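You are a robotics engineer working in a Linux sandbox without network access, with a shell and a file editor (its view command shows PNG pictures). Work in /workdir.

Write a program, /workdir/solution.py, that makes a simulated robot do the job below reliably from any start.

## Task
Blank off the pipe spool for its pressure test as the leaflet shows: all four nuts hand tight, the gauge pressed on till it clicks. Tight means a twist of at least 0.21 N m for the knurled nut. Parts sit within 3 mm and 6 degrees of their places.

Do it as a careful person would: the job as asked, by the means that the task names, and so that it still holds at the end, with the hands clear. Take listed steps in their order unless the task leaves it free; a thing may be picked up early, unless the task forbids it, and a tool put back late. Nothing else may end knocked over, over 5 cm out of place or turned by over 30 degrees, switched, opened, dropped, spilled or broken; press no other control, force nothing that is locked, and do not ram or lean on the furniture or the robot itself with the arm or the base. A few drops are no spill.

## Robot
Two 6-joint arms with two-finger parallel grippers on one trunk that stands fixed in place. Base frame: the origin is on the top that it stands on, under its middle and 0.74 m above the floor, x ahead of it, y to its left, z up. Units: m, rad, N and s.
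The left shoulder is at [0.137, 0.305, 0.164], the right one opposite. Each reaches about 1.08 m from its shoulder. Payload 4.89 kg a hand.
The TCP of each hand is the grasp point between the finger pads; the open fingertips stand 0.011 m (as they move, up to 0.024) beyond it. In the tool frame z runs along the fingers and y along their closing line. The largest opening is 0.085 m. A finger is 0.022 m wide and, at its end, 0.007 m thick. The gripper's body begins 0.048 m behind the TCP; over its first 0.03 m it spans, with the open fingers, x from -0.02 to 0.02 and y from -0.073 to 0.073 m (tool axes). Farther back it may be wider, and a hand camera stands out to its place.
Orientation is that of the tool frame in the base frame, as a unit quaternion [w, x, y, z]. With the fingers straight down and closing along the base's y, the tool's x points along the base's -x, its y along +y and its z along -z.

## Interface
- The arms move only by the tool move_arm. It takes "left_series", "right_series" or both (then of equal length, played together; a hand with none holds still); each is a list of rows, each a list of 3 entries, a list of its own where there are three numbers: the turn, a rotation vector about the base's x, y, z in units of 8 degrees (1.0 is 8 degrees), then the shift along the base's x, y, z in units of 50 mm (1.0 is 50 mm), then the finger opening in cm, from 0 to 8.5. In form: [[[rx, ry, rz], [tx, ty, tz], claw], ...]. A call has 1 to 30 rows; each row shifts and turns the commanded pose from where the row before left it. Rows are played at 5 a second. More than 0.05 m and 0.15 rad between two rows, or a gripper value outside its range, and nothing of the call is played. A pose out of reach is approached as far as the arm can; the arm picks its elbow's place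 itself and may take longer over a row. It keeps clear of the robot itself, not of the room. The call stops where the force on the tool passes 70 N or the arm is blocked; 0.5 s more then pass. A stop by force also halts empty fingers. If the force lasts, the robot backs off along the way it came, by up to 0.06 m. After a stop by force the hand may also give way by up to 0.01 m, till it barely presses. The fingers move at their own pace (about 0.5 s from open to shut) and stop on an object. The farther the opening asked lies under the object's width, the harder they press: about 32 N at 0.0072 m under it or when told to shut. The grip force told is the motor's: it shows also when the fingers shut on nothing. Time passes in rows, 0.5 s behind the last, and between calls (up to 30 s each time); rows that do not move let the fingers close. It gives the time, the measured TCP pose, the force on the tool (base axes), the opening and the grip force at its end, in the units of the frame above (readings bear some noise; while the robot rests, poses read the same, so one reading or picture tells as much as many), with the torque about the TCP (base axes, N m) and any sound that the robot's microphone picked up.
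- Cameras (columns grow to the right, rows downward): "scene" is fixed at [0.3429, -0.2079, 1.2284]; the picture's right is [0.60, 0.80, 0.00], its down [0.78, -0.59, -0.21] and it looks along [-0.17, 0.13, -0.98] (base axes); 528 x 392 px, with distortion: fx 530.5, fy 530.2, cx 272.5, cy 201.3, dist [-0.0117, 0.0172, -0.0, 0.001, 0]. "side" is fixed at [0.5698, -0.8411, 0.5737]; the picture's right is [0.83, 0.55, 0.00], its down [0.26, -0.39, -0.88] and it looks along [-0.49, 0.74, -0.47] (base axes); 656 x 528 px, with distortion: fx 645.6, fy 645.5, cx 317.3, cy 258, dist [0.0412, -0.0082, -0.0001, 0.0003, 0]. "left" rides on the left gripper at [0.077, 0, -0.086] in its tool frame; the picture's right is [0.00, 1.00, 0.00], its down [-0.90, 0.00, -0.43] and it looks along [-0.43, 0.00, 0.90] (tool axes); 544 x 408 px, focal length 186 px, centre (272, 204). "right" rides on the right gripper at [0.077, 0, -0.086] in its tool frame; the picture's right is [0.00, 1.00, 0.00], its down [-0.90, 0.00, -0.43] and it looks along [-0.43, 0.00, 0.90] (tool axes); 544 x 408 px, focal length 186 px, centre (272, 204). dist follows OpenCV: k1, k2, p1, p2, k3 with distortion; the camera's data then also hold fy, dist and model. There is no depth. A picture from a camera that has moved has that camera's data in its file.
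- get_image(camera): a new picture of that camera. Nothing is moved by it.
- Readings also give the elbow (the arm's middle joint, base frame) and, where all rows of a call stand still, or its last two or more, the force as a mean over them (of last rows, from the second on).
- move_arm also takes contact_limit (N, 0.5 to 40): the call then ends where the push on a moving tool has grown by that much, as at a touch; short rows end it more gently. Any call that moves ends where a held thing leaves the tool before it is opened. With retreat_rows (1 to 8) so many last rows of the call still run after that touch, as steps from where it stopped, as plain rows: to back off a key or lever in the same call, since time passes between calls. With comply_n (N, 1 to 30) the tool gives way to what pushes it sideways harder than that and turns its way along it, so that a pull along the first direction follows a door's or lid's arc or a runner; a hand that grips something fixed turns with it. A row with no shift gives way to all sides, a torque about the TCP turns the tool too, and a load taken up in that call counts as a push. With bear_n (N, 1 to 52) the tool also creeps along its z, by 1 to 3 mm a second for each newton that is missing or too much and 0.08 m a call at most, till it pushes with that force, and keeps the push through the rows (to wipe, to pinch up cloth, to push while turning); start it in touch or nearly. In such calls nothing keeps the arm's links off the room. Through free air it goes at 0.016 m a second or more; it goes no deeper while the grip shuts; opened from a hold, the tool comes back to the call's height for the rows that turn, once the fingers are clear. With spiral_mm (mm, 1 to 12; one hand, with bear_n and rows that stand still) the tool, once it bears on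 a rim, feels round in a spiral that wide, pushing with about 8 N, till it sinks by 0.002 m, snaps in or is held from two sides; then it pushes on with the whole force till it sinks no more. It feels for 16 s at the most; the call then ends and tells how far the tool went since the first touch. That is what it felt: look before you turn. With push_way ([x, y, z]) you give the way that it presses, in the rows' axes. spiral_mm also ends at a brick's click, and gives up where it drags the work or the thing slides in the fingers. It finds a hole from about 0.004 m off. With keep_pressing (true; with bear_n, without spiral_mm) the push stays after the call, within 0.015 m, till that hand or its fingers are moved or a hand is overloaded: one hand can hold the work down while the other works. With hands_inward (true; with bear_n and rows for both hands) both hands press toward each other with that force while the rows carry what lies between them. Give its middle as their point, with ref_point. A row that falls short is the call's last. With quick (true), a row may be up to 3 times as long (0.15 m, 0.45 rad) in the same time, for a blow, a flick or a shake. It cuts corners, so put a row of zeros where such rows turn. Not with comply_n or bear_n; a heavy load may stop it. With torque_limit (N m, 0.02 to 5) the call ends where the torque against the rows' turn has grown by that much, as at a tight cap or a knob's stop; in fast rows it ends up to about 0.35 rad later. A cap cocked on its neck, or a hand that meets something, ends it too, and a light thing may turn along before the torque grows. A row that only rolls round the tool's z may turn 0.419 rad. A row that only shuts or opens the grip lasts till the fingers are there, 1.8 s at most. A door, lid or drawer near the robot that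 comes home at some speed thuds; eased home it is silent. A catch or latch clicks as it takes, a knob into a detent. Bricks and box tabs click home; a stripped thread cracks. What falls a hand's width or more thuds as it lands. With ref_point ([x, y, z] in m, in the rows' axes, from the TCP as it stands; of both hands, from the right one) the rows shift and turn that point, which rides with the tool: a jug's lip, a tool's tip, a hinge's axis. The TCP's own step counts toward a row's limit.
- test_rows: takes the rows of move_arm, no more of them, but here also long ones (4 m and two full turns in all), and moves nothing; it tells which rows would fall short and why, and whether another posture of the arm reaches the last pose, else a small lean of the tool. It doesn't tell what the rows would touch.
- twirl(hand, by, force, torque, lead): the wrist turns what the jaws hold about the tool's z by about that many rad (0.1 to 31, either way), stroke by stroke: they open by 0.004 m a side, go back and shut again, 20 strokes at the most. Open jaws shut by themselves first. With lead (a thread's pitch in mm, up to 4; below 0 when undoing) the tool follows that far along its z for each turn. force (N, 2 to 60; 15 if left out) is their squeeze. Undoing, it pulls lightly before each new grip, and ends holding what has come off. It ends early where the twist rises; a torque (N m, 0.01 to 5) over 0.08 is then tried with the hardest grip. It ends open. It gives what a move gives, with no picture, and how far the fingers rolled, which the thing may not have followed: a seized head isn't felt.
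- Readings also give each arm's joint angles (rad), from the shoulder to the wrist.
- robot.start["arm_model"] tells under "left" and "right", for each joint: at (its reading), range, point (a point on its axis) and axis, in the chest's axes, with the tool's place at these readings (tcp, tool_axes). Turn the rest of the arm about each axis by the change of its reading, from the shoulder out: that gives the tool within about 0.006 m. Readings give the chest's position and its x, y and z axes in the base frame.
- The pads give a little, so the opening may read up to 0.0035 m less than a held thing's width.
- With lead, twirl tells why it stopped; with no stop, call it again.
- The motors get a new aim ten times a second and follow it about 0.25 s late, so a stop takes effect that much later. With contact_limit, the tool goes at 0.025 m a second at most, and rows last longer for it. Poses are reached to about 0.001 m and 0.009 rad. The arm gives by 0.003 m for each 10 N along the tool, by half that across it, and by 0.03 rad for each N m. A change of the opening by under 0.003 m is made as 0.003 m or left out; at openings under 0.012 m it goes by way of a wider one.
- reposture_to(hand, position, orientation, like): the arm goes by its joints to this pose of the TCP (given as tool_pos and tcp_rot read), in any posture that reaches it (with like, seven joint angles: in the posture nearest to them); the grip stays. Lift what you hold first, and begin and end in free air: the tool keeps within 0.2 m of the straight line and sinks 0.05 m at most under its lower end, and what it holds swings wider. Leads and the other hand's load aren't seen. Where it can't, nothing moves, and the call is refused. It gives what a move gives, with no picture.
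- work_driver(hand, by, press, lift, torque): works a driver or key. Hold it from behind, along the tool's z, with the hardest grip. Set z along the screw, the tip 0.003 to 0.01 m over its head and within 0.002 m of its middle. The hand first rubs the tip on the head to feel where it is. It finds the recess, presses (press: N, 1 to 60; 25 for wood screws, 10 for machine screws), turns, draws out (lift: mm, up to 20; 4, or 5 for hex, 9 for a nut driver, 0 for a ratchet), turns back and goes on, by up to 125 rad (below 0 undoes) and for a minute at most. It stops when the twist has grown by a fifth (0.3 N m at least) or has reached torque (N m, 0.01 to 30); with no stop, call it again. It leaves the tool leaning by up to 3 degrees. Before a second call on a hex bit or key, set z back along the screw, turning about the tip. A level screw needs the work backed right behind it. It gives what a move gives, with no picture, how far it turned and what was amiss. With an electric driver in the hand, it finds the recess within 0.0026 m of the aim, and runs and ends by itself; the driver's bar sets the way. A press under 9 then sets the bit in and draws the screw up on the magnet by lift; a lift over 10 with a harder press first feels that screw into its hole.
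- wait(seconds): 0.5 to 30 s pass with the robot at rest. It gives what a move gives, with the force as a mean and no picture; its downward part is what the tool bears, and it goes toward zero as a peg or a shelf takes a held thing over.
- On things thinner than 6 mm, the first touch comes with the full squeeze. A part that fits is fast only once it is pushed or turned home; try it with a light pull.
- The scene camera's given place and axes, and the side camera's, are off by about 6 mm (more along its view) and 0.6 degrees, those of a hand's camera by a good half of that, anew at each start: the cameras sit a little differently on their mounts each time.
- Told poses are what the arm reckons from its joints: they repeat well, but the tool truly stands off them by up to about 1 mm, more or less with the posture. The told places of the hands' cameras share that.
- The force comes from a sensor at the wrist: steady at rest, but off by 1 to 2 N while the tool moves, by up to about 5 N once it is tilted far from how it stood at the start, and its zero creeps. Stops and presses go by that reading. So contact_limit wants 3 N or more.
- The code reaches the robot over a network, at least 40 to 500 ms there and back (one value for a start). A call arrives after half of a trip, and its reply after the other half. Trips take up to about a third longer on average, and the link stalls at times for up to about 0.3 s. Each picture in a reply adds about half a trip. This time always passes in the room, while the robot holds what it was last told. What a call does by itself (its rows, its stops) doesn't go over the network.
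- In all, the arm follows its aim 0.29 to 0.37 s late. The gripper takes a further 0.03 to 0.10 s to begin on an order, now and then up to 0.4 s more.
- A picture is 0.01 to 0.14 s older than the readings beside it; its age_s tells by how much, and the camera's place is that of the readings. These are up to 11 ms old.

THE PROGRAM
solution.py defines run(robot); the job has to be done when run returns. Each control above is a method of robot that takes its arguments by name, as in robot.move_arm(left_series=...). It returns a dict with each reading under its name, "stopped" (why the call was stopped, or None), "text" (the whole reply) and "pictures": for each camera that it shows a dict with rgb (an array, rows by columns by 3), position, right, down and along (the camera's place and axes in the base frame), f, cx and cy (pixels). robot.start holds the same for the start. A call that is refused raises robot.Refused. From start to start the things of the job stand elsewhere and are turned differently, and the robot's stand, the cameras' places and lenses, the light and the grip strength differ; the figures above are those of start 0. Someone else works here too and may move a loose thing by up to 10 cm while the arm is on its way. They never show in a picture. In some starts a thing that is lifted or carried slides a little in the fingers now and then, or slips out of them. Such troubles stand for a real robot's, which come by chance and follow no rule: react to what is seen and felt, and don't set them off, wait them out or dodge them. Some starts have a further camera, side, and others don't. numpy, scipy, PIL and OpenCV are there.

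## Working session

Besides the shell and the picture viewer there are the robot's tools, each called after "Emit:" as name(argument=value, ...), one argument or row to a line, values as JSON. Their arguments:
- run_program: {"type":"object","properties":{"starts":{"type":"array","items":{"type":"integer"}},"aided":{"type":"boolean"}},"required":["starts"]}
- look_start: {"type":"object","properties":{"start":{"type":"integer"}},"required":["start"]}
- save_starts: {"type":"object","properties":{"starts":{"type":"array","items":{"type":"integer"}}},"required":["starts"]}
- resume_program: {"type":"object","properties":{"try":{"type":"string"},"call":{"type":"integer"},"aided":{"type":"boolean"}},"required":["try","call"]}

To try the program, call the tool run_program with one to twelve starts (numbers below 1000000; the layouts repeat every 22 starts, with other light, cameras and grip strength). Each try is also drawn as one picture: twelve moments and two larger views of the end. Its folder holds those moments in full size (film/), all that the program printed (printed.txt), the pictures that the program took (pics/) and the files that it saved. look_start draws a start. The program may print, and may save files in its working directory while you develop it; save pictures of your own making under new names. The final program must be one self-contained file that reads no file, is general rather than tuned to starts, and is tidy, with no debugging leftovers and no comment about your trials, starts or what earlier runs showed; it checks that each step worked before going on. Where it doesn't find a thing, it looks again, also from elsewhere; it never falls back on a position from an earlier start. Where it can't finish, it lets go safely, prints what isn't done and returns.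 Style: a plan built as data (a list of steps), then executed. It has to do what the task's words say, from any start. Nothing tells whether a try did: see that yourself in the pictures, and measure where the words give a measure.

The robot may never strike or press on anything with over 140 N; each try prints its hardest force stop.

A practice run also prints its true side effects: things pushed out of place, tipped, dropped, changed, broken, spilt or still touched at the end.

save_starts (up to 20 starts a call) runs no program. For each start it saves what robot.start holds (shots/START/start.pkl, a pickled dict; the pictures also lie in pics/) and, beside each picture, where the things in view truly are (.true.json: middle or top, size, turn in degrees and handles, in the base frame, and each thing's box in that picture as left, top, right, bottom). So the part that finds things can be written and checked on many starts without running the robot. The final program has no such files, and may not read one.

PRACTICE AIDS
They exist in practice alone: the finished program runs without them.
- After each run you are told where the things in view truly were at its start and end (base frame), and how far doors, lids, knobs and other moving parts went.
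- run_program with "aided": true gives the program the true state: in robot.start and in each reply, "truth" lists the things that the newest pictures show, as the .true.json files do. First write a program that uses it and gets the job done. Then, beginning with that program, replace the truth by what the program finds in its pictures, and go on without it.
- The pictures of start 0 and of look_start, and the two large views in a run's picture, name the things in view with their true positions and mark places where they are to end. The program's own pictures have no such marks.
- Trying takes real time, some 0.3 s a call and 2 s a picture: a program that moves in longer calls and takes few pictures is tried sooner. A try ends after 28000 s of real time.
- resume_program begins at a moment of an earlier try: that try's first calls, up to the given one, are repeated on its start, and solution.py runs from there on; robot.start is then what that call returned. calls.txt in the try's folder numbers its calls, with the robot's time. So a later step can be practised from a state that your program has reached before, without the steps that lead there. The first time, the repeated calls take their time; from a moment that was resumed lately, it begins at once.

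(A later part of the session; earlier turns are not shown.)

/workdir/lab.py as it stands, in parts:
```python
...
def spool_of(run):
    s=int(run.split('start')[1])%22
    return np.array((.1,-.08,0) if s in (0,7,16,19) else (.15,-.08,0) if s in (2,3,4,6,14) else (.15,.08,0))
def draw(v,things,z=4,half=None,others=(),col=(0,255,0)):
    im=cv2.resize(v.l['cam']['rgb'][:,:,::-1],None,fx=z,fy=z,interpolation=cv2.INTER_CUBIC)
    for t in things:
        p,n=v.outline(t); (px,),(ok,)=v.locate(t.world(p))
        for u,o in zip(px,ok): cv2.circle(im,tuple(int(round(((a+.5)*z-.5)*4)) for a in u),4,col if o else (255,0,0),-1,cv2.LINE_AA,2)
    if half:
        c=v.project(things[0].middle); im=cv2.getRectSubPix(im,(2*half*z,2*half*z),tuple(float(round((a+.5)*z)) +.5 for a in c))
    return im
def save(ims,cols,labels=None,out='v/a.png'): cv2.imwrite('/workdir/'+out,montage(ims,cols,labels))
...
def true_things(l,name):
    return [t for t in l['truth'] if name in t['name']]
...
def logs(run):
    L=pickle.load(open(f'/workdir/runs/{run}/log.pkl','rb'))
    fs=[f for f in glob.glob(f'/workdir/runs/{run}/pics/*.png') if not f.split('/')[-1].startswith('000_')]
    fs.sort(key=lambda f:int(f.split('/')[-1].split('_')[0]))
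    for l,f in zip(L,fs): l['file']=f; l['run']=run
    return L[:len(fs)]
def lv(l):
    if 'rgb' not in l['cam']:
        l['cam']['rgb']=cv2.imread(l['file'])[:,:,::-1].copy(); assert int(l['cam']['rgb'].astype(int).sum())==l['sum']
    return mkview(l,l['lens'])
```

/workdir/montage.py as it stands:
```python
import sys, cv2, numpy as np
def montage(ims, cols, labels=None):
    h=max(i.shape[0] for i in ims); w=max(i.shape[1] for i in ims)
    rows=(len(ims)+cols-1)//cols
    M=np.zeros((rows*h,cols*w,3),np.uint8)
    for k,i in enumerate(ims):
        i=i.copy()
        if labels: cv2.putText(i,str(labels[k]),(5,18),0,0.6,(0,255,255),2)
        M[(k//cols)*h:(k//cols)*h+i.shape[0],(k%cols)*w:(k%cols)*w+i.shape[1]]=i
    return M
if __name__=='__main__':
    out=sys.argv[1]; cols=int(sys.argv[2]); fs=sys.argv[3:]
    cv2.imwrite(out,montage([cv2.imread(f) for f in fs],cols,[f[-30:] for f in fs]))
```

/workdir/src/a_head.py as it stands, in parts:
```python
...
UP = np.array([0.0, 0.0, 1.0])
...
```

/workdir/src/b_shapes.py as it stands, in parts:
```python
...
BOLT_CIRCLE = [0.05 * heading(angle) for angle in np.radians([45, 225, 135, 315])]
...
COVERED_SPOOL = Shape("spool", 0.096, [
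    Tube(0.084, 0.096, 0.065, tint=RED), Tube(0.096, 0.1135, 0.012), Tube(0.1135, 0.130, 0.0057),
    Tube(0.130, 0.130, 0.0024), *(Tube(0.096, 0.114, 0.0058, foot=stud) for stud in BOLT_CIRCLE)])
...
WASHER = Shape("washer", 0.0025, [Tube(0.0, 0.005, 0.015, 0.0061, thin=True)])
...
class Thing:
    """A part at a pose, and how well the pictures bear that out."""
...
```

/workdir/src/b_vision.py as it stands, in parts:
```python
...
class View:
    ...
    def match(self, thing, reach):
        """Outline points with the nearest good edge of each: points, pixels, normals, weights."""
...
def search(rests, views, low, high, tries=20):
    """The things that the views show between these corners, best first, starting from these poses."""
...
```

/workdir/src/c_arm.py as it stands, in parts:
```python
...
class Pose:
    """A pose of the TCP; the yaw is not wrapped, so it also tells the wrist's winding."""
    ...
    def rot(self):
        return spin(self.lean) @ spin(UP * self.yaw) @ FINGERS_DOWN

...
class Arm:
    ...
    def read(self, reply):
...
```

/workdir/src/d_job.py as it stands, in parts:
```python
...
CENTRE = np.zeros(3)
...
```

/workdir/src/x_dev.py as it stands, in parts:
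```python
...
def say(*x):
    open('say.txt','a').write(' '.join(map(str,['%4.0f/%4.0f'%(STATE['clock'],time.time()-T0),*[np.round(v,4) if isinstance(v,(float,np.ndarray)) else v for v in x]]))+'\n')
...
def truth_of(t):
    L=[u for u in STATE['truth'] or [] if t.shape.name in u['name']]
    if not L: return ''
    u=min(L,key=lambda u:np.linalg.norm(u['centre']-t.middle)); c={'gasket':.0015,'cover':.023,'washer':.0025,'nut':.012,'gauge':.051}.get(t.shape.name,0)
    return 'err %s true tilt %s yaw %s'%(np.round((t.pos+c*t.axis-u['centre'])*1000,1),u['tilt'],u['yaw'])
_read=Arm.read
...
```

Emit:
run_program(
  starts=[0,3,5,7,9,13,14,15,16,17,18,19],
  aided=true,
)

```text
start 0: the program ran to its end; ended at 1181 s after 753 calls; force stops 0; side effects: none; picture: runs/022_start0/film.png
truly, at the start (base frame, m): fibre gasket middle [0.035, -0.29, 0.018], turned 90.0 degrees; test cover middle [0.206, -0.312, 0.023], turned 111.0 degrees; thick washer middle [0.177, 0.087, 0.021], turned 90.0 degrees; thick washer middle [0.177, 0.149, 0.021], turned 90.0 degrees; thick washer middle [0.177, 0.211, 0.021], turned 90.0 degrees; thick washer middle [0.177, 0.273, 0.021], turned 90.0 degrees; knurled nut middle [0.124, 0.093, 0.02], turned 81.0 degrees; knurled nut middle [0.102, 0.162, 0.02], turned 101.0 degrees; knurled nut middle [0.061, 0.232, 0.02], turned 86.0 degrees; knurled nut middle [0.124, 0.217, 0.02], turned 63.0 degrees; pressure gauge middle [0.051, 0.15, 0.059], turned 90.0 degrees
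truly, at the end (base frame, m): fibre gasket middle [0.101, -0.08, 0.082], turned 83.0 degrees; test cover middle [0.1, -0.081, 0.107], turned 90.0 degrees; thick washer middle [0.136, -0.044, 0.098], turned -23.0 degrees; thick washer middle [0.065, -0.115, 0.098], turned -82.0 degrees; thick washer middle [0.065, -0.044, 0.098], turned -8.0 degrees; thick washer middle [0.136, -0.116, 0.098], turned -139.0 degrees; knurled nut middle [0.135, -0.045, 0.113], turned 137.0 degrees; knurled nut middle [0.065, -0.115, 0.113], turned -56.0 degrees; knurled nut middle [0.135, -0.115, 0.113], turned -19.0 degrees; knurled nut middle [0.065, -0.045, 0.113], turned -7.0 degrees; pressure gauge middle [0.1, -0.081, 0.165], turned 90.0 degrees; leaflet middle [-0.215, -0.197, 0.133], turned 73.0 degrees
put washer 4 on: the washer does not go on
put washer 4 on: the right arm was held up: stopped in row 6 (right hand): the held thing left the tool; the commanded pose is now the measured one
Done.

start 3: the program ran to its end; ended at 1018 s after 629 calls; force stops 0; side effects: none; picture: runs/022_start3/film.png
truly, at the start (base frame, m): fibre gasket middle [0.085, -0.29, 0.018], turned 90.0 degrees; test cover middle [0.281, -0.211, 0.023], turned 83.0 degrees; thick washer middle [0.227, 0.087, 0.021], turned 90.0 degrees; thick washer middle [0.205, 0.152, 0.016], turned 90.0 degrees; thick washer middle [0.227, 0.211, 0.021], turned 90.0 degrees; thick washer middle [0.2, 0.27, 0.011], turned 97.0 degrees; knurled nut middle [0.154, 0.095, 0.02], turned 101.0 degrees; knurled nut middle [0.151, 0.163, 0.02], turned 95.0 degrees; knurled nut middle [0.113, 0.255, 0.02], turned 72.0 degrees; knurled nut middle [0.164, 0.221, 0.02], turned 95.0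 degrees; pressure gauge middle [0.101, 0.15, 0.059], turned 90.0 degrees
truly, at the end (base frame, m): fibre gasket middle [0.15, -0.079, 0.083], turned 90.0 degrees; test cover middle [0.15, -0.08, 0.107], turned 90.0 degrees; thick washer middle [0.186, -0.044, 0.098], turned -62.0 degrees; thick washer middle [0.115, -0.116, 0.098], turned -33.0 degrees; thick washer middle [0.114, -0.045, 0.098], turned 8.0 degrees; thick washer middle [0.186, -0.116, 0.098], turned -136.0 degrees; knurled nut middle [0.185, -0.045, 0.113], turned 161.0 degrees; knurled nut middle [0.115, -0.115, 0.113], turned -57.0 degrees; knurled nut middle [0.139, 0.174, 0.02], turned 79.0 degrees; knurled nut middle [0.115, -0.045, 0.113], turned -140.0 degrees; pressure gauge middle [0.101, 0.15, 0.059], turned 90.0 degrees
put nut 4 on: the nut is not where it was
put nut 4 on: there is no room for the hand
put nut 4 on: there is no room for the hand
put nut 4 on: there is no room for the hand
put nut 4 on: there is no room for the hand
put nut 4 on: there is no room for the hand
put nut 4 on: there is no room for the hand
Not done: put nut 4 on; run nut 4 down; tighten nut 1; tighten nut 2; tighten nut 3; tighten nut 4; see which way the gauge is to face; set the gauge on; press the gauge home

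start 5: the program ran to its end; ended at 1043 s after 634 calls; force stops 0; side effects: none; picture: runs/022_start5/film.png
truly, at the start (base frame, m): fibre gasket middle [0.219, 0.296, 0.018], turned -91.0 degrees; test cover middle [0.024, 0.289, 0.023], turned -95.0 degrees; thick washer middle [0.073, -0.087, 0.021], turned -90.0 degrees; thick washer middle [0.073, -0.149, 0.021], turned -90.0 degrees; thick washer middle [0.073, -0.211, 0.021], turned -90.0 degrees; knurled nut middle [0.132, -0.094, 0.02], turned -88.0 degrees; knurled nut middle [0.153, -0.161, 0.02], turned -85.0 degrees; knurled nut middle [0.147, -0.223, 0.02], turned -78.0 degrees; knurled nut middle [0.133, -0.273, 0.02], turned -90.0 degrees; pressure gauge middle [0.199, -0.15, 0.059], turned -90.0 degrees; leaflet middle [0.419, 0.118, 0.133], turned -87.0 degrees
truly, at the end (base frame, m): fibre gasket middle [0.149, 0.079, 0.082], turned -89.0 degrees; test cover middle [0.15, 0.08, 0.107], turned -90.0 degrees; thick washer middle [0.186, 0.116, 0.098], turned -8.0 degrees; thick washer middle [0.114, 0.044, 0.098], turned 82.0 degrees; thick washer middle [0.115, 0.116, 0.098], turned -173.0 degrees; knurled nut middle [0.185, 0.115, 0.113], turned -68.0 degrees; knurled nut middle [0.115, 0.045, 0.113], turned -60.0 degrees; knurled nut middle [0.115, 0.115, 0.113], turned -57.0 degrees; knurled nut middle [0.185, 0.045, 0.113], turned -152.0 degrees; pressure gauge middle [0.15, 0.08, 0.165], turned -90.0 degrees; leaflet middle [0.419, 0.118, 0.133], turned -87.0 degrees
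Done.

start 7: the program ran to its end; ended at 1482 s after 870 calls; force stops 0; side effects: none; picture: runs/022_start7/film.png
truly, at the start (base frame, m): fibre gasket middle [0.035, -0.297, 0.018], turned 93.0 degrees; test cover middle [0.205, -0.217, 0.023], turned 104.0 degrees; thick washer middle [0.177, 0.087, 0.021], turned 90.0 degrees; thick washer middle [0.177, 0.149, 0.021], turned 90.0 degrees; thick washer middle [0.152, 0.211, 0.011], turned 88.0 degrees; thick washer middle [0.177, 0.273, 0.021], turned 90.0 degrees; knurled nut middle [0.106, 0.103, 0.02], turned 91.0 degrees; knurled nut middle [0.127, 0.162, 0.02], turned 79.0 degrees; knurled nut middle [0.057, 0.228, 0.02], turned 90.0 degrees; knurled nut middle [0.129, 0.259, 0.02], turned 88.0 degrees; pressure gauge middle [0.051, 0.15, 0.059], turned 90.0 degrees
truly, at the end (base frame, m): fibre gasket middle [0.099, -0.081, 0.082], turned 99.0 degrees; test cover middle [0.1, -0.08, 0.107], turned 90.0 degrees; thick washer middle [0.136, -0.045, 0.098], turned -16.0 degrees; thick washer middle [0.065, -0.116, 0.098], turned -37.0 degrees; thick washer middle [0.065, -0.044, 0.098], turned -80.0 degrees; thick washer middle [0.136, -0.116, 0.098], turned 60.0 degrees; knurled nut middle [0.135, -0.045, 0.113], turned -65.0 degrees; knurled nut middle [0.065, -0.115, 0.113], turned -46.0 degrees; knurled nut middle [0.065, -0.045, 0.113], turned 97.0 degrees; knurled nut middle [0.135, -0.115, 0.113], turned 82.0 degrees; pressure gauge middle [0.1, -0.08, 0.165], turned 90.0 degrees; leaflet middle [-0.18, -0.051, 0.133], turned 92.0 degrees
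put the cover on: the cover is not where it was
put washer 3 on: the washer does not go on
put washer 4 on: the washer does not go on
Done.

start 9: the program ran to its end; ended at 1069 s after 632 calls; force stops 0; side effects: none; picture: runs/022_start9/film.png
truly, at the start (base frame, m): fibre gasket middle [0.214, 0.278, 0.018], turned -93.0 degrees; test cover middle [0.036, 0.236, 0.023], turned -62.0 degrees; thick washer middle [0.073, -0.087, 0.021], turned -90.0 degrees; thick washer middle [0.073, -0.149, 0.021], turned -90.0 degrees; thick washer middle [0.073, -0.211, 0.021], turned -90.0 degrees; thick washer middle [0.073, -0.273, 0.021], turned -90.0 degrees; knurled nut middle [0.136, -0.09, 0.02], turned -91.0 degrees; knurled nut middle [0.131, -0.146, 0.02], turned -107.0 degrees; knurled nut middle [0.126, -0.222, 0.02], turned -93.0 degrees; knurled nut middle [0.175, -0.23, 0.02], turned -104.0 degrees; pressure gauge middle [0.199, -0.15, 0.059], turned -90.0 degrees; leaflet middle [0.372, -0.058, 0.133], turned -89.0 degrees
truly, at the end (base frame, m): fibre gasket middle [0.149, 0.079, 0.082], turned -94.0 degrees; test cover middle [0.15, 0.08, 0.107], turned -90.0 degrees; thick washer middle [0.185, 0.116, 0.098], turned -7.0 degrees; thick washer middle [0.114, 0.044, 0.098], turned 94.0 degrees; thick washer middle [0.114, 0.115, 0.098], turned -97.0 degrees; thick washer middle [0.185, 0.045, 0.098], turned 142.0 degrees; knurled nut middle [0.185, 0.115, 0.113], turned -156.0 degrees; knurled nut middle [0.115, 0.045, 0.113], turned -62.0 degrees; knurled nut middle [0.115, 0.115, 0.113], turned 30.0 degrees; knurled nut middle [0.185, 0.045, 0.113], turned -97.0 degrees; pressure gauge middle [0.15, 0.08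, 0.165], turned -90.0 degrees; leaflet middle [0.372, -0.058, 0.133], turned -89.0 degrees
Done.

start 13: the program ran to its end; ended at 1267 s after 643 calls; force stops 0; side effects: none; picture: runs/022_start13/film.png
truly, at the start (base frame, m): fibre gasket middle [0.22, 0.293, 0.018], turned -92.0 degrees; test cover middle [0.001, 0.221, 0.023], turned -108.0 degrees; thick washer middle [0.073, -0.087, 0.021], turned -90.0 degrees; thick washer middle [0.073, -0.149, 0.021], turned -90.0 degrees; thick washer middle [0.074, -0.212, 0.021], turned -87.0 degrees; thick washer middle [0.073, -0.273, 0.021], turned -90.0 degrees; knurled nut middle [0.13, -0.089, 0.02], turned -95.0 degrees; knurled nut middle [0.141, -0.164, 0.02], turned -95.0 degrees; knurled nut middle [0.186, -0.242, 0.02], turned -73.0 degrees; knurled nut middle [0.133, -0.24, 0.02], turned -88.0 degrees; pressure gauge middle [0.199, -0.15, 0.059], turned -90.0 degrees; leaflet middle [0.432, 0.193, 0.133], turned -93.0 degrees
truly, at the end (base frame, m): fibre gasket middle [0.15, 0.078, 0.082], turned -92.0 degrees; test cover middle [0.15, 0.079, 0.107], turned -90.0 degrees; thick washer middle [0.186, 0.115, 0.098], turned -15.0 degrees; thick washer middle [0.115, 0.045, 0.098], turned 89.0 degrees; thick washer middle [0.115, 0.115, 0.098], turned -169.0 degrees; thick washer middle [0.186, 0.044, 0.098], turned 165.0 degrees; knurled nut middle [0.185, 0.115, 0.113], turned -76.0 degrees; knurled nut middle [0.115, 0.045, 0.113], turned -69.0 degrees; knurled nut middle [0.185, 0.045, 0.113], turned -156.0 degrees; knurled nut middle [0.115, 0.115, 0.113], turned 38.0 degrees; pressure gauge middle [0.15, 0.079, 0.165], turned -89.0 degrees; leaflet middle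 [0.432, 0.193, 0.133], turned -93.0 degrees
Done.

start 14: the program ran to its end; ended at 1144 s after 631 calls; force stops 0; side effects: none; picture: runs/022_start14/film.png
truly, at the start (base frame, m): fibre gasket middle [0.085, -0.29, 0.018], turned 90.0 degrees; test cover middle [0.279, -0.276, 0.023], turned 71.0 degrees; thick washer middle [0.206, 0.092, 0.016], turned 80.0 degrees; thick washer middle [0.227, 0.149, 0.021], turned 90.0 degrees; thick washer middle [0.227, 0.211, 0.021], turned 90.0 degrees; thick washer middle [0.206, 0.267, 0.016], turned 103.0 degrees; knurled nut middle [0.147, 0.101, 0.02], turned 96.0 degrees; knurled nut middle [0.18, 0.165, 0.02], turned 94.0 degrees; knurled nut middle [0.116, 0.255, 0.02], turned 74.0 degrees; knurled nut middle [0.169, 0.215, 0.02], turned 98.0 degrees; pressure gauge middle [0.101, 0.15, 0.059], turned 90.0 degrees
truly, at the end (base frame, m): fibre gasket middle [0.151, -0.08, 0.082], turned 90.0 degrees; test cover middle [0.15, -0.08, 0.107], turned 90.0 degrees; thick washer middle [0.186, -0.044, 0.098], turned 109.0 degrees; thick washer middle [0.114, -0.115, 0.098], turned 6.0 degrees; thick washer middle [0.114, -0.044, 0.098], turned 65.0 degrees; thick washer middle [0.185, -0.115, 0.098], turned 64.0 degrees; knurled nut middle [0.185, -0.045, 0.113], turned 145.0 degrees; knurled nut middle [0.115, -0.115, 0.113], turned -4.0 degrees; knurled nut middle [0.185, -0.115, 0.113], turned -14.0 degrees; knurled nut middle [0.115, -0.045, 0.113], turned 44.0 degrees; pressure gauge middle [0.15, -0.08, 0.165], turned 91.0 degrees; leaflet middle [-0.186, -0.067, 0.133], turned 98.0 degrees
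Done.

start 15: the program ran to its end; ended at 1129 s after 711 calls; force stops 0; side effects: none; picture: runs/022_start15/film.png
truly, at the start (base frame, m): fibre gasket middle [0.216, 0.299, 0.018], turned -93.0 degrees; test cover middle [0.034, 0.252, 0.023], turned -117.0 degrees; thick washer middle [0.073, -0.087, 0.021], turned -90.0 degrees; thick washer middle [0.073, -0.149, 0.021], turned -90.0 degrees; thick washer middle [0.073, -0.211, 0.021], turned -90.0 degrees; thick washer middle [0.073, -0.273, 0.021], turned -90.0 degrees; knurled nut middle [0.135, -0.094, 0.02], turned -84.0 degrees; knurled nut middle [0.123, -0.146, 0.02], turned -86.0 degrees; knurled nut middle [0.133, -0.202, 0.02], turned -65.0 degrees; knurled nut middle [0.132, -0.264, 0.02], turned -78.0 degrees; pressure gauge middle [0.199, -0.15, 0.059], turned -90.0 degrees; leaflet middle [0.39, -0.047, 0.133], turned -91.0 degrees
truly, at the end (base frame, m): fibre gasket middle [0.15, 0.08, 0.082], turned -94.0 degrees; test cover middle [0.15, 0.08, 0.107], turned -90.0 degrees; thick washer middle [0.115, 0.045, 0.098], turned 103.0 degrees; thick washer middle [0.115, 0.115, 0.098], turned -1.0 degrees; thick washer middle [0.186, 0.044, 0.098], turned -171.0 degrees; knurled nut middle [0.185, 0.115, 0.113], turned -156.0 degrees; knurled nut middle [0.115, 0.045, 0.113], turned 168.0 degrees; knurled nut middle [0.115, 0.115, 0.113], turned 178.0 degrees; knurled nut middle [0.185, 0.045, 0.113], turned -94.0 degrees; pressure gauge middle [0.15, 0.08, 0.165], turned -89.0 degrees; leaflet middle [0.39, -0.047, 0.133], turned -91.0 degrees
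put washer 3 on: the washer does not go on
Done.

start 16: the program ran to its end; ended at 1307 s after 722 calls; force stops 0; side effects: none; picture: runs/022_start16/film.png
truly, at the start (base frame, m): fibre gasket middle [0.035, -0.29, 0.018], turned 90.0 degrees; test cover middle [0.199, -0.308, 0.023], turned 110.0 degrees; thick washer middle [0.155, 0.093, 0.016], turned 91.0 degrees; thick washer middle [0.157, 0.152, 0.016], turned 88.0 degrees; thick washer middle [0.177, 0.211, 0.021], turned 90.0 degrees; thick washer middle [0.156, 0.27, 0.016], turned 90.0 degrees; knurled nut middle [0.107, 0.091, 0.02], turned 100.0 degrees; knurled nut middle [0.109, 0.141, 0.02], turned 92.0 degrees; knurled nut middle [0.058, 0.246, 0.02], turned 107.0 degrees; knurled nut middle [0.11, 0.227, 0.02], turned 93.0 degrees; pressure gauge middle [0.051, 0.15, 0.059], turned 90.0 degrees
truly, at the end (base frame, m): fibre gasket middle [0.101, -0.079, 0.082], turned 82.0 degrees; test cover middle [0.101, -0.08, 0.107], turned 90.0 degrees; thick washer middle [0.136, -0.045, 0.098], turned -56.0 degrees; thick washer middle [0.064, -0.115, 0.098], turned -68.0 degrees; thick washer middle [0.065, -0.044, 0.098], turned -46.0 degrees; thick washer middle [0.135, -0.116, 0.098], turned 34.0 degrees; knurled nut middle [0.135, -0.045, 0.113], turned -179.0 degrees; knurled nut middle [0.065, -0.115, 0.113], turned -41.0 degrees; knurled nut middle [0.135, -0.115, 0.113], turned -111.0 degrees; knurled nut middle [0.065, -0.045, 0.113], turned -176.0 degrees; pressure gauge middle [0.101, -0.08, 0.165], turned 90.0 degrees; leaflet middle [-0.235, -0.038, 0.133], turned 99.0 degrees
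put the cover on: the cover is not where it was
put nut 4 on: the nut does not go on
Done.

start 17: the program ran to its end; ended at 1145 s after 691 calls; force stops 0; side effects: none; picture: runs/022_start17/film.png
truly, at the start (base frame, m): fibre gasket middle [0.217, 0.284, 0.018], turned -86.0 degrees; test cover middle [0.009, 0.273, 0.023], turned -103.0 degrees; thick washer middle [0.073, -0.087, 0.021], turned -90.0 degrees; thick washer middle [0.073, -0.149, 0.021], turned -90.0 degrees; thick washer middle [0.073, -0.211, 0.021], turned -90.0 degrees; thick washer middle [0.073, -0.273, 0.021], turned -90.0 degrees; knurled nut middle [0.129, -0.102, 0.02], turned -99.0 degrees; knurled nut middle [0.142, -0.159, 0.02], turned -92.0 degrees; knurled nut middle [0.187, -0.234, 0.02], turned -106.0 degrees; knurled nut middle [0.129, -0.265, 0.02], turned -63.0 degrees; pressure gauge middle [0.199, -0.15, 0.059], turned -90.0 degrees; leaflet middle [0.449, -0.018, 0.133], turned -108.0 degrees
truly, at the end (base frame, m): fibre gasket middle [0.149, 0.079, 0.082], turned -81.0 degrees; test cover middle [0.15, 0.081, 0.107], turned -90.0 degrees; thick washer middle [0.186, 0.116, 0.098], turned -8.0 degrees; thick washer middle [0.114, 0.045, 0.098], turned 89.0 degrees; thick washer middle [0.115, 0.116, 0.098], turned 173.0 degrees; thick washer middle [0.186, 0.044, 0.098], turned -165.0 degrees; knurled nut middle [0.185, 0.115, 0.113], turned 177.0 degrees; knurled nut middle [0.115, 0.045, 0.113], turned -71.0 degrees; knurled nut middle [0.115, 0.115, 0.113], turned 140.0 degrees; knurled nut middle [0.185, 0.045, 0.113], turned 14.0 degrees; pressure gauge middle [0.15, 0.081, 0.165], turned -90.0 degrees; leaflet middle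 [0.449, -0.018, 0.133], turned -108.0 degrees
set the gauge on: the left arm was held up: stopped in row 4 (left hand): the held thing left the tool; the commanded pose is now the measured one
Done.

start 18: the program ran to its end; ended at 1100 s after 654 calls; force stops 0; side effects: none; picture: runs/022_start18/film.png
truly, at the start (base frame, m): fibre gasket middle [0.213, 0.294, 0.018], turned -95.0 degrees; test cover middle [0.018, 0.282, 0.023], turned -105.0 degrees; thick washer middle [0.073, -0.087, 0.021], turned -90.0 degrees; thick washer middle [0.073, -0.149, 0.021], turned -90.0 degrees; thick washer middle [0.073, -0.211, 0.021], turned -90.0 degrees; thick washer middle [0.073, -0.273, 0.021], turned -90.0 degrees; knurled nut middle [0.127, -0.092, 0.02], turned -104.0 degrees; knurled nut middle [0.126, -0.15, 0.02], turned -89.0 degrees; knurled nut middle [0.135, -0.216, 0.02], turned -96.0 degrees; knurled nut middle [0.172, -0.267, 0.02], turned -89.0 degrees; pressure gauge middle [0.199, -0.15, 0.059], turned -90.0 degrees; leaflet middle [0.453, 0.087, 0.133], turned -96.0 degrees
truly, at the end (base frame, m): fibre gasket middle [0.149, 0.079, 0.082], turned -97.0 degrees; test cover middle [0.15, 0.08, 0.107], turned -90.0 degrees; thick washer middle [0.186, 0.116, 0.098], turned -16.0 degrees; thick washer middle [0.115, 0.045, 0.098], turned 103.0 degrees; thick washer middle [0.114, 0.116, 0.098], turned -174.0 degrees; thick washer middle [0.186, 0.045, 0.098], turned 135.0 degrees; knurled nut middle [0.185, 0.115, 0.113], turned -177.0 degrees; knurled nut middle [0.115, 0.045, 0.113], turned -34.0 degrees; knurled nut middle [0.115, 0.115, 0.113], turned 120.0 degrees; knurled nut middle [0.185, 0.045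, 0.113], turned -7.0 degrees; pressure gauge middle [0.15, 0.08, 0.165], turned -89.0 degrees; leaflet middle [0.453, 0.087, 0.133], turned -96.0 degrees
Done.

start 19: the program ran to its end; ended at 1201 s after 739 calls; force stops 0; side effects: none; picture: runs/022_start19/film.png
truly, at the start (base frame, m): fibre gasket middle [0.031, -0.284, 0.018], turned 89.0 degrees; test cover middle [0.266, -0.254, 0.023], turned 88.0 degrees; thick washer middle [0.177, 0.087, 0.021], turned 90.0 degrees; thick washer middle [0.177, 0.149, 0.021], turned 90.0 degrees; thick washer middle [0.177, 0.211, 0.021], turned 90.0 degrees; thick washer middle [0.177, 0.273, 0.021], turned 90.0 degrees; knurled nut middle [0.104, 0.097, 0.02], turned 93.0 degrees; knurled nut middle [0.128, 0.162, 0.02], turned 101.0 degrees; knurled nut middle [0.118, 0.215, 0.02], turned 77.0 degrees; knurled nut middle [0.085, 0.27, 0.02], turned 99.0 degrees; pressure gauge middle [0.051, 0.15, 0.059], turned 90.0 degrees
truly, at the end (base frame, m): test cover middle [0.101, -0.08, 0.107], turned 90.0 degrees; thick washer middle [0.135, -0.045, 0.098], turned -16.0 degrees; thick washer middle [0.065, -0.115, 0.098], turned -14.0 degrees; thick washer middle [0.065, -0.044, 0.098], turned -110.0 degrees; thick washer middle [0.136, -0.115, 0.098], turned -136.0 degrees; knurled nut middle [0.135, -0.045, 0.113], turned 156.0 degrees; knurled nut middle [0.065, -0.115, 0.113], turned -5.0 degrees; knurled nut middle [0.065, -0.045, 0.113], turned 179.0 degrees; knurled nut middle [0.135, -0.115, 0.113], turned 113.0 degrees; pressure gauge middle [0.101, -0.08, 0.165], turned 91.0 degrees; leaflet middle [-0.241, -0.181, 0.133], turned 78.0 degrees
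put washer 3 on: the washer does not go on
Done.
```

```bash
cd /workdir && f(){ cut -c1-175 | sed -e 's/true tilt/tt/; s/yaw [-0-9.]*$//'; }; echo == 3; sed -n '/put nut 4 on/,$p' runs/022_start3/say.txt | f | head -12; for s in 0 7 15 19; do echo == $s; grep -B19 -m1 "washer does not go on" runs/022_start$s/say.txt | f; done
```

```text
== 3
 804/1025 put nut 4 on
 823/1046   scan #64 1.8s
 823/1046 !! Trouble('the nut is not where it was') @ ['put_on', 'fetch', 'pick', 'close_up'] [0.0711 0.2133 0.1002] y2.35 l-0
 823/1046 get clear
 826/1049   grip 0.0689 0.0696
 827/1050 put nut 4 on
 835/1060   shows #66 False nut(0.1825 -0.1175 0.1280 t0 y0 s0.00) err [  1.3 -70.1  10.6] tt 0 
 846/1077   scan #68 4.3s gauge(0.1012 0.1507 0.0809 t1 y-1 s0.26) nut(0.1392 0.1742 0.0250 t0 y0 s0.41) peg(0.2273 0.2116 0.0160 t0 y0 s0.42) peg(0.2275 0.0876 0.0160 t0 y0 s
 867/1102   scan #71 3.1s gauge(0.1015 0.1506 0.0786 t0 y180 s0.23) nut(0.1394 0.1739 0.0248 t0 y0 s0.43)
 867/1102   close nut(0.1394 0.1739 0.0248 t0 y0 s0.43) err [ 0.4 -0.1 -0.2] tt 0 
 867/1102 !! Trouble('there is no room for the hand') @ ['put_on', 'fetch', 'pick', 'choose'] [0.1391 0.1732 0.1005] y3.38 l-0
 867/1102 get clear
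== 0
 379/ 459   close washer(0.1773 0.2733 0.0204 t0 y0 s0.56) err [ 0.3  0.3 -0.6] tt 0 
 386/ 464   feel 0.0399 False [0.1778 0.2738 0.0404] y-0.00 l0 [0.5 0.3 0.5]
 388/ 467   grip 0.022 0.03
 395/ 481   held #46 [ 0.  -0.2 20. ] tw -0 s0.32 err [-0.4  0.8 -0.3] tt 2 
 398/ 485   feel 0.114 True [ 0.1352 -0.1152  0.134 ] y2.34 l-0 [-0.4  0.4 -0.6]
 399/ 487   held #47 [ 0.1 -0.4 20.1] tw 0 s0.33 err [-1.   1.7 -0.8] tt 2 
 401/ 491   feel 0.1141 True [ 0.1355 -0.1151  0.1349] y2.34 l-0 [ 0.7  0.  -0.1]
 402/ 493   held #48 [ 0.1 -0.6 20.1] tw 0 s0.33 err [-0.2  1.  -0.3] tt 2 
 405/ 496   feel 0.1141 True [ 0.1365 -0.1171  0.1346] y2.34 l-0 [ 0.3 -0.2  0.2]
 406/ 499   held #49 [ 0.9 -0.7 20.1] tw -20 s0.36 err [-0.1  0.9 -1.2] tt 17 
 409/ 503   feel 0.1125 True [ 0.1292 -0.1092  0.1319] y2.34 l20 [ 0.  -0.2  0.1]
 410/ 505   held #50 [ 0.8 -0.7 20.1] tw -20 s0.49 err [-0.   0.6 -0.8] tt 3 
 413/ 509   feel 0.1125 True [ 0.1287 -0.111   0.1331] y2.34 l20 [-0.1  1.2  0.6]
 414/ 512   held #51 [ 0.9 -0.7 20. ] tw -20 s0.49 err [ 0.4  0.9 -1.4] tt 3 
 416/ 515   feel 0.1125 True [ 0.1306 -0.1094  0.1326] y2.34 l20 [-0.7 -0.4 -0.1]
 417/ 518   held #52 [ 0.9 -0.8 20. ] tw -21 s0.52 err [ 0.6  0.5 -1.3] tt 3 
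 420/ 521   feel 0.1124 True [ 0.1312 -0.1127  0.1328] y2.34 l20 [-1.3  0.3  0.1]
 421/ 523   held #53 [ 0.7 -0.8 20. ] tw -21 s0.39 err [ 0.2  0.7 -2. ] tt 11 
 423/ 527   feel 0.1125 True [ 0.128  -0.1084  0.1335] y2.34 l20 [-0.3  0.1  0.1]
 424/ 528 !! Trouble('the washer does not go on') @ ['put_on', 'seat'] [ 0.1281 -0.1084  0.1465] y2.34 l21
== 7
 421/ 507   close washer(0.1524 0.2107 0.0107 t0 y-0 s0.62) err [ 0.4 -0.3 -0.3] tt 0 
 430/ 514   feel 0.028 True [0.1522 0.2111 0.0304] y-0.00 l0 [0.1 0.3 0.9]
 431/ 516   grip 0.022 0.03
 437/ 526   held #46 [ 0.2  0.5 21.1] tw 0 s0.53 err [ 0.1 -0.7 -0.4] tt 0 
 441/ 532   feel 0.1151 True [ 0.0649 -0.0453  0.1358] y-1.17 l-0 [ 0.4  0.  -0.3]
 442/ 534   held #47 [ 0.1  0.7 21.1] tw -0 s0.47 err [ 0.5 -1.6 -0.2] tt 2 
 445/ 538   feel 0.1151 True [ 0.0651 -0.0452  0.1354] y-1.17 l0 [ 0.1  0.4 -0.5]
 446/ 540   held #48 [ 0.1  0.8 21.1] tw -0 s0.38 err [ 0.5 -1.  -0.5] tt 5 
 448/ 543   feel 0.1151 True [ 0.0645 -0.043   0.1361] y-1.17 l0 [ 0.5 -0.3 -0.3]
 449/ 546   held #49 [-0.2  0.9 21.1] tw -21 s0.35 err [ 1.1 -1.1 -1.2] tt 32 
 453/ 551   feel 0.1138 True [ 0.0681 -0.0524  0.1341] y-1.17 l21 [0.  0.7 0.9]
 454/ 553   held #50 [ 0.5  0.9 21.1] tw -21 s0.43 err [ 0.3 -0.6 -0.9] tt 11 
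 457/ 557   feel 0.1136 True [ 0.069  -0.0509  0.1339] y-1.17 l21 [-1.   1.   0.8]
 458/ 559   held #51 [ 1.   1.  21.1] tw -21 s0.44 err [ 0.6  0.3 -1. ] tt 23 
 461/ 563   feel 0.1134 True [ 0.0664 -0.0528  0.1349] y-1.17 l21 [0.9 0.1 1. ]
 462/ 566   held #52 [ 1.6  1.1 21.1] tw -21 s0.45 err [ 0.8  0.4 -1.1] tt 15 
 465/ 571   feel 0.1131 True [ 0.0668 -0.0506  0.1314] y-1.17 l21 [0.1 0.7 1.1]
 466/ 574   held #53 [ 1.5  1.1 21.1] tw -21 s0.49 err [ 0.1 -0.  -2.1] tt 27 
 468/ 578   feel 0.1132 True [ 0.069  -0.0557  0.1363] y-1.17 l21 [0.7 0.5 0.6]
 469/ 579 !! Trouble('the washer does not go on') @ ['put_on', 'seat'] [ 0.0691 -0.0556  0.1468] y-1.17 l21
== 15
 350/ 413   close washer(0.0731 -0.2113 0.0206 t0 y-0 s0.54) err [ 0.1 -0.3 -0.4] tt 0 
 356/ 418   feel 0.0401 False [ 0.0729 -0.211   0.0396] y0.78 l0 [-0.4  0.9  0.1]
 357/ 421   grip 0.022 0.0288
 364/ 432   held #40 [ 0.1  0.1 11.2] tw 0 s0.22 err [-0.5  0.9  2.5] tt 0 
 367/ 439   feel 0.1052 True [0.1151 0.1149 0.1197] y-0.65 l-0 [ 0.2 -0.4  0.6]
 368/ 443   held #41 [ 0.7  0.1 11.2] tw 0 s0.28 err [-1.   0.9  2.7] tt 0 
 370/ 447   feel 0.1052 True [0.1155 0.1146 0.1292] y-0.65 l-0 [-0.6  0.6 -0.1]
 371/ 449   held #42 [ 0.7  0.  11.2] tw 0 s0.29 err [-1.2 -0.1  2.7] tt 2 
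 374/ 455   feel 0.1052 True [0.1145 0.1152 0.1197] y-0.65 l-0 [ 1.1 -0.2  0.2]
 375/ 460   held #43 [ 0.9 -0.  11.2] tw 0 s0.27 err [-0.5 -0.   3.2] tt 2 
 377/ 463   feel 0.1052 True [0.117  0.1129 0.1292] y-0.66 l0 [-0.2  0.7 -0.1]
 378/ 466   held #44 [ 0.6  0.  11.2] tw 0 s0.29 err [-0.8  0.2  2.1] tt 4 
 381/ 469   feel 0.1052 True [0.1173 0.1153 0.1294] y-0.65 l0 [-0.4  0.1  0.8]
 382/ 472   held #45 [ 0.3 -0.1 11.2] tw 0 s0.29 err [-0.7  0.4  1.8] tt 5 
 384/ 476   feel 0.1052 True [0.1144 0.1132 0.1292] y-0.65 l-0 [1.1 2.5 0.5]
 385/ 479   held #46 [ 0.2 -0.1 11.3] tw 0 s0.26 err [0.  0.3 2.7] tt 6 
 388/ 482   feel 0.1053 True [0.1122 0.1169 0.1294] y-0.65 l-0 [ 0.   0.4 -0.3]
 389/ 485   held #47 [ 0.2 -0.1 11.3] tw 0 s0.31 err [0.2 0.3 1.4] tt 2 
 391/ 488   feel 0.1053 True [0.1181 0.1128 0.1283] y-0.66 l-0 [0.9 0.5 0.7]
 392/ 490 !! Trouble('the washer does not go on') @ ['put_on', 'seat'] [0.1178 0.1136 0.1395] y-0.66 l-0
== 19
 332/ 424   close washer(0.1768 0.2119 0.0205 t0 y-0 s0.73) err [-0.2  0.9 -0.5] tt 0 
 338/ 429   feel 0.04 False [0.177  0.2119 0.0405] y0.65 l-0 [ 0.4 -0.6  1. ]
 340/ 431   grip 0.022 0.0295
 346/ 441   held #43 [ 0.4  0.  20. ] tw 0 s0.47 err [ 0.5 -0.5  0. ] tt 2 
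 350/ 445   feel 0.114 True [ 0.0663 -0.0433  0.1353] y-1.17 l0 [1.  0.  0.4]
 351/ 447   held #44 [ 0.4 -0.  19.9] tw -0 s0.47 err [-0.1 -0.2 -0.3] tt 1 
 353/ 451   feel 0.1139 True [ 0.0654 -0.0437  0.1352] y-1.17 l-0 [ 0.4 -0.2  0.2]
 354/ 453   held #45 [ 0.2  0.1 19.9] tw -0 s0.42 err [ 0.4 -0.4 -0.7] tt 3 
 357/ 457   feel 0.1139 True [ 0.065  -0.0411  0.1344] y-1.17 l-0 [ 0.2 -0.3  0.4]
 357/ 459   held #46 [-0.7  0.2 19.9] tw -0 s0.32 err [ 0.4 -1.  -1.4] tt 8 
 360/ 464   feel 0.1139 True [ 0.0654 -0.0443  0.1327] y-1.17 l0 [-0.3 -0.1  0.1]
 361/ 466   held #47 [-0.9  0.2 19.9] tw -0 s0.35 err [ 1. -1. -1.] tt 7 
 364/ 470   feel 0.1139 True [ 0.0664 -0.0417  0.1337] y-1.17 l0 [0.2 0.1 0.3]
 364/ 472   held #48 [-0.4  0.1 19.9] tw -16 s0.50 err [ 0.6 -1.1 -2.1] tt 9 
 367/ 477   feel 0.1133 True [ 0.0665 -0.0481  0.1339] y-1.17 l15 [ 0.5  0.1 -0.3]
 368/ 479   held #49 [-0.4  0.2 19.9] tw -16 s0.61 err [ 0.4  0.1 -2. ] tt 5 
 371/ 483   feel 0.1132 True [ 0.0659 -0.0444  0.133 ] y-1.17 l16 [ 0.2 -0.1  0.3]
 372/ 486   held #50 [-0.2  0.2 19.9] tw -16 s0.44 err [-0.   0.3 -2.7] tt 2 
 374/ 490   feel 0.1132 True [ 0.0677 -0.0501  0.1318] y-1.17 l16 [0.1 0.3 1. ]
 375/ 491 !! Trouble('the washer does not go on') @ ['put_on', 'seat'] [ 0.0683 -0.051   0.1467] y-1.17 l16
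```

```bash
cd /workdir && cat > wash.py <<'E'
from lab import *
import re,glob
def attempts(runs):
    for run in runs:
        txt=open(f'/workdir/runs/{run}/say.txt').read().split('\n'); L=logs(run); step=''; n=0
        for a,b in zip(txt,txt[1:]):
            if re.match(r'.{9} [a-z]',a): step=a[10:]; n=0
            m=re.search(r'held #(\d+) \[(.*?)\] tw (\S+)',a); f=re.search(r'feel (\S+) (\w+) \[(.*?)\] y(\S+) l(\S+)',b)
            if m and f and step.startswith('put washer'):
                yield dict(run=run,l=L[int(m[1])],k=int(step.split()[2])-1,n=n,held=np.array(m[2].split(),float)/1000,tw=float(m[3]),aim=float(f[1]),pos=np.array(f[3].split(),float),yaw=float(f[4])); n+=1
R=[d.split('/')[-1] for d in sorted(glob.glob('/workdir/runs/02[02]_start*'))]
E
cat > e.py <<'E'
from wash import *
A=[a for a in attempts(R)]
first=[a for a in A if a['n']==0]
for k in range(4): print(k,np.mean([a['pos'][2]<0.125 for a in first if a['k']==k]),sum(a['k']==k for a in first))
for n in range(8): B=[a for a in A if a['n']==n]; print('try',n,len(B),sum(a['pos'][2]<0.125 for a in B))
ims=[];lab=[]
for a in [a for a in first if a['pos'][2]>0.125][:8]+[a for a in first if a['pos'][2]<0.125][:4]:
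    l=a['l']; v=lv(l); W=Thing(WASHER,l['pos']+l['rot']@a['held']-UP*.0025)
    S=Thing(COVERED_SPOOL,*l['spool'])
    ims.append(draw(v,[W,S],6,32)); lab.append('%s k%d %.3f'%(a['run'],a['k'],a['pos'][2]))
save(ims,4,lab)
E
python e.py
```

```text
0 0.5238095238095238 21
1 0.6666666666666666 21
2 0.8333333333333334 24
3 0.6956521739130435 23
try 0 89 61
try 1 29 16
try 2 13 1
try 3 13 7
try 4 6 0
try 5 6 0
try 6 6 0
try 7 6 0
```

View /workdir/v/a.png

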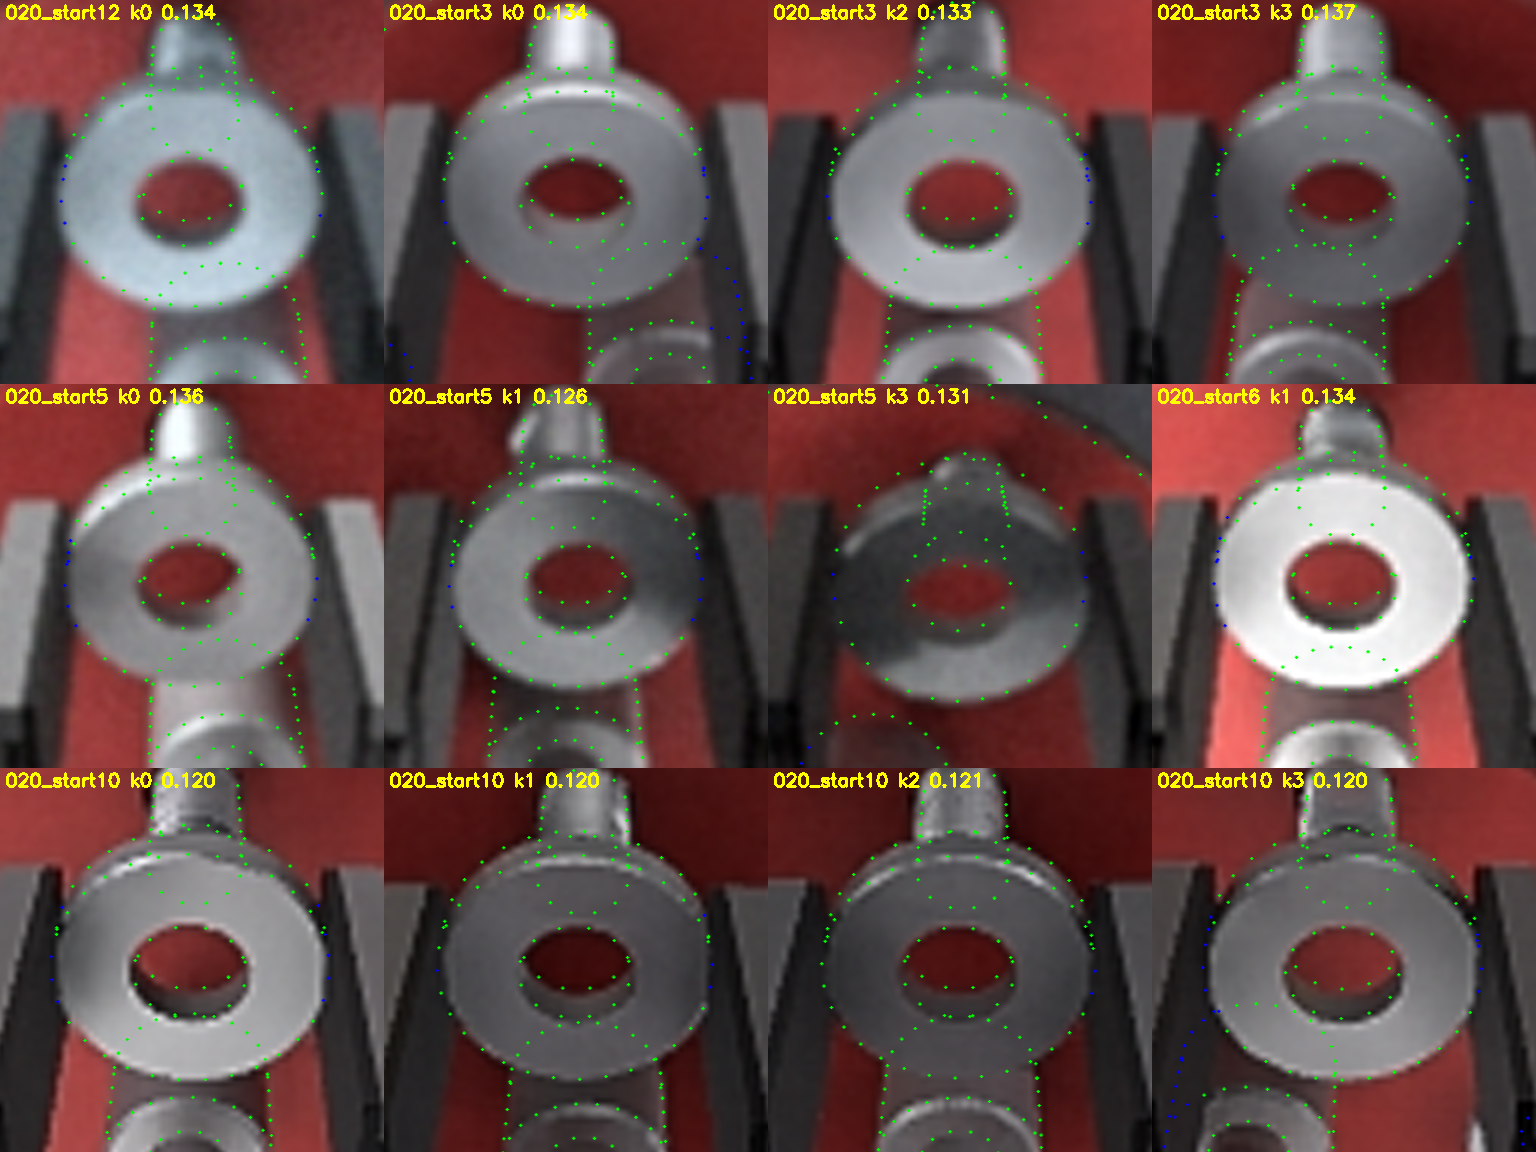

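```bash
cd /workdir && cat > e.py <<'E'
from wash import *
A=[a for a in attempts(R) if abs(a['tw'])<1 and a['held'][2]>0.017]
rows=[]
for a in A:
    l=a['l']; rot=Pose(CENTRE,a['yaw']).rot; stud=l['spool'][0]+l['spool'][1]@BOLT_CIRCLE[a['k']]
    off=rot.T@(a['pos']+rot@a['held']-stud)*1000
    true=spool_of(a['run'])+BOLT_CIRCLE[a['k']]
    t=min(true_things(l,'washer'),key=lambda t:np.linalg.norm(t['centre']-l['pos']))
    offt=rot.T@(np.array(t['centre'])+(a['pos']-l['pos'])-true)*1000
    foot=(a['pos'][2]-a['held'][2]-.0025)*1000
    rows.append((a['n'],*off[:2],*offt[:2],foot,t['tilt']))
X=np.array(rows); ok=X[:,5]<103
for n in (0,1,2,3):
    for o in (True,False):
        s=(X[:,0]==n)&(ok==o)
        if s.any(): print(n,o,s.sum(),'own',X[s,1:3].mean(0),X[s,1:3].std(0),'true',X[s,3:5].mean(0),X[s,3:5].std(0))
print(np.sort(X[~ok&(X[:,0]<2),5]).round(1))
im=np.full((600,1200,3),255,np.uint8)
for j,c in enumerate((1,3)):
    cv2.circle(im,(300+600*j,300),100,(0,0,0)); cv2.drawMarker(im,(300+600*j,300),(0,0,0))
    for x,o in zip(X,ok): cv2.circle(im,(int(300+600*j+100*x[c]),int(300-100*x[c+1])),4,(0,160,0) if o else (0,0,255),-1)
cv2.imwrite('v/a.png',im)
E
python e.py
```

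```text
0 True 57 own [-0.11 -0.  ] [0.42 0.29] true [0.26 0.04] [0.61 0.44]
0 False 27 own [-0.01 -0.07] [0.35 0.34] true [ 0.84 -0.14] [1.14 0.76]
1 True 16 own [-0.04 -0.06] [0.32 0.24] true [ 0.56 -0.13] [0.49 0.36]
1 False 11 own [-0.21  0.15] [0.43 0.32] true [1.46 0.16] [1.55 0.59]
2 False 10 own [1.77 0.29] [0.31 0.31] true [3.4  0.19] [1.06 0.91]
3 True 4 own [-1.63  0.  ] [0.26 0.2 ] true [-0.12 -0.72] [0.34 0.26]
3 False 2 own [-1.46  0.  ] [0.33 0.36] true [0.3  0.38] [0.04 0.66]
[103.9 104.6 108.6 109.  109.2 110.  111.3 111.5 111.6 111.8 111.8 111.8 111.8 111.8 111.9 111.9 111.9 111.9 112.  112.1 112.1 112.2 112.3 112.3 112.3 112.3 112.3 112.4 112.4 112.4 112.5 112.7 112.8
 112.8 112.9 112.9 113.3 116.3]
```

View /workdir/v/a.png

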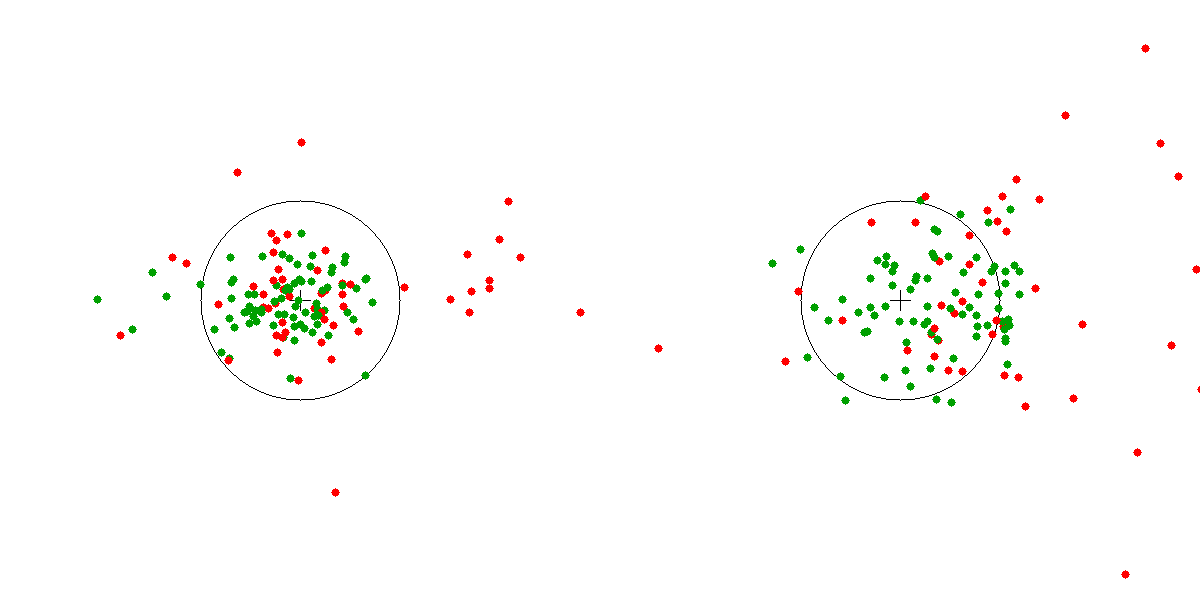

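```bash
cd /workdir && grep -n -A8 "put washer 1 on" runs/022_start9/say.txt | cut -c1-160; grep "put washer 2" runs/022_start9/say.txt; awk '$2>235 && $2<275' runs/022_start9/calls.txt | tr '\n' ';'
```

```text
23: 159/ 190 put washer 1 on
24- 218/ 247   calib [ 2.7741  0.0036  1.3253  3.1235 -1.5675  0.5216] spool(0.1500 0.0801 0.0960 t0 y-0 s0.47)
25- 235/ 274   scan #25 5.7s gauge(0.1995 -0.1505 0.0810 t1 y179 s0.26) nut(0.1756 -0.2306 0.0250 t0 y0 s0.41) nut(0.1259 -0.2220 0.0249 t0 y0 s0.33) nut(0.1363
26- 260/ 302   scan #28 1.5s washer(0.0729 -0.0870 0.0206 t0 y0 s0.62)
27- 260/ 302   close washer(0.0729 -0.0870 0.0206 t0 y0 s0.62) err [-0.1 -0.  -0.4] true tilt 0 yaw -90.0
28- 268/ 309   feel 0.0401 False [ 0.0725 -0.0871  0.0405] y-3.90 l0 [-0.3  0.6  0.3]
29- 270/ 311   grip 0.022 0.0293
30- 276/ 323   held #29 [-0. -0. 20.] tw -0 s0.54 err [-0.3 -0.4 -0.2] true tilt 1 yaw -8.0
31- 280/ 329   feel 0.114 True [0.1852 0.1153 0.1195] y-2.47 l-0 [-0.4  0.2  1.8]
 285/ 336 put washer 2 on
145 235.2 s move_arm;146 235.4 s get_image;147 241.7 s test_rows;148 241.9 s test_rows;149 246.2 s move_arm;150 246.4 s get_image;151 246.8 s test_rows;152 247.0 s test_rows;153 251.0 s move_arm;154 251.2 s get_image;155 251.7 s test_rows;156 252.0 s test_rows;157 258.8 s move_arm;158 259.8 s move_arm;159 260.0 s get_image;160 261.8 s test_rows;161 262.8 s move_arm;162 263.8 s move_arm;163 264.8 s move_arm;164 265.8 s move_arm;165 268.2 s move_arm;166 270.1 s move_arm;167 270.3 s test_rows;168 272.1 s move_arm;169 272.3 s test_rows;170 272.5 s test_rows;
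```

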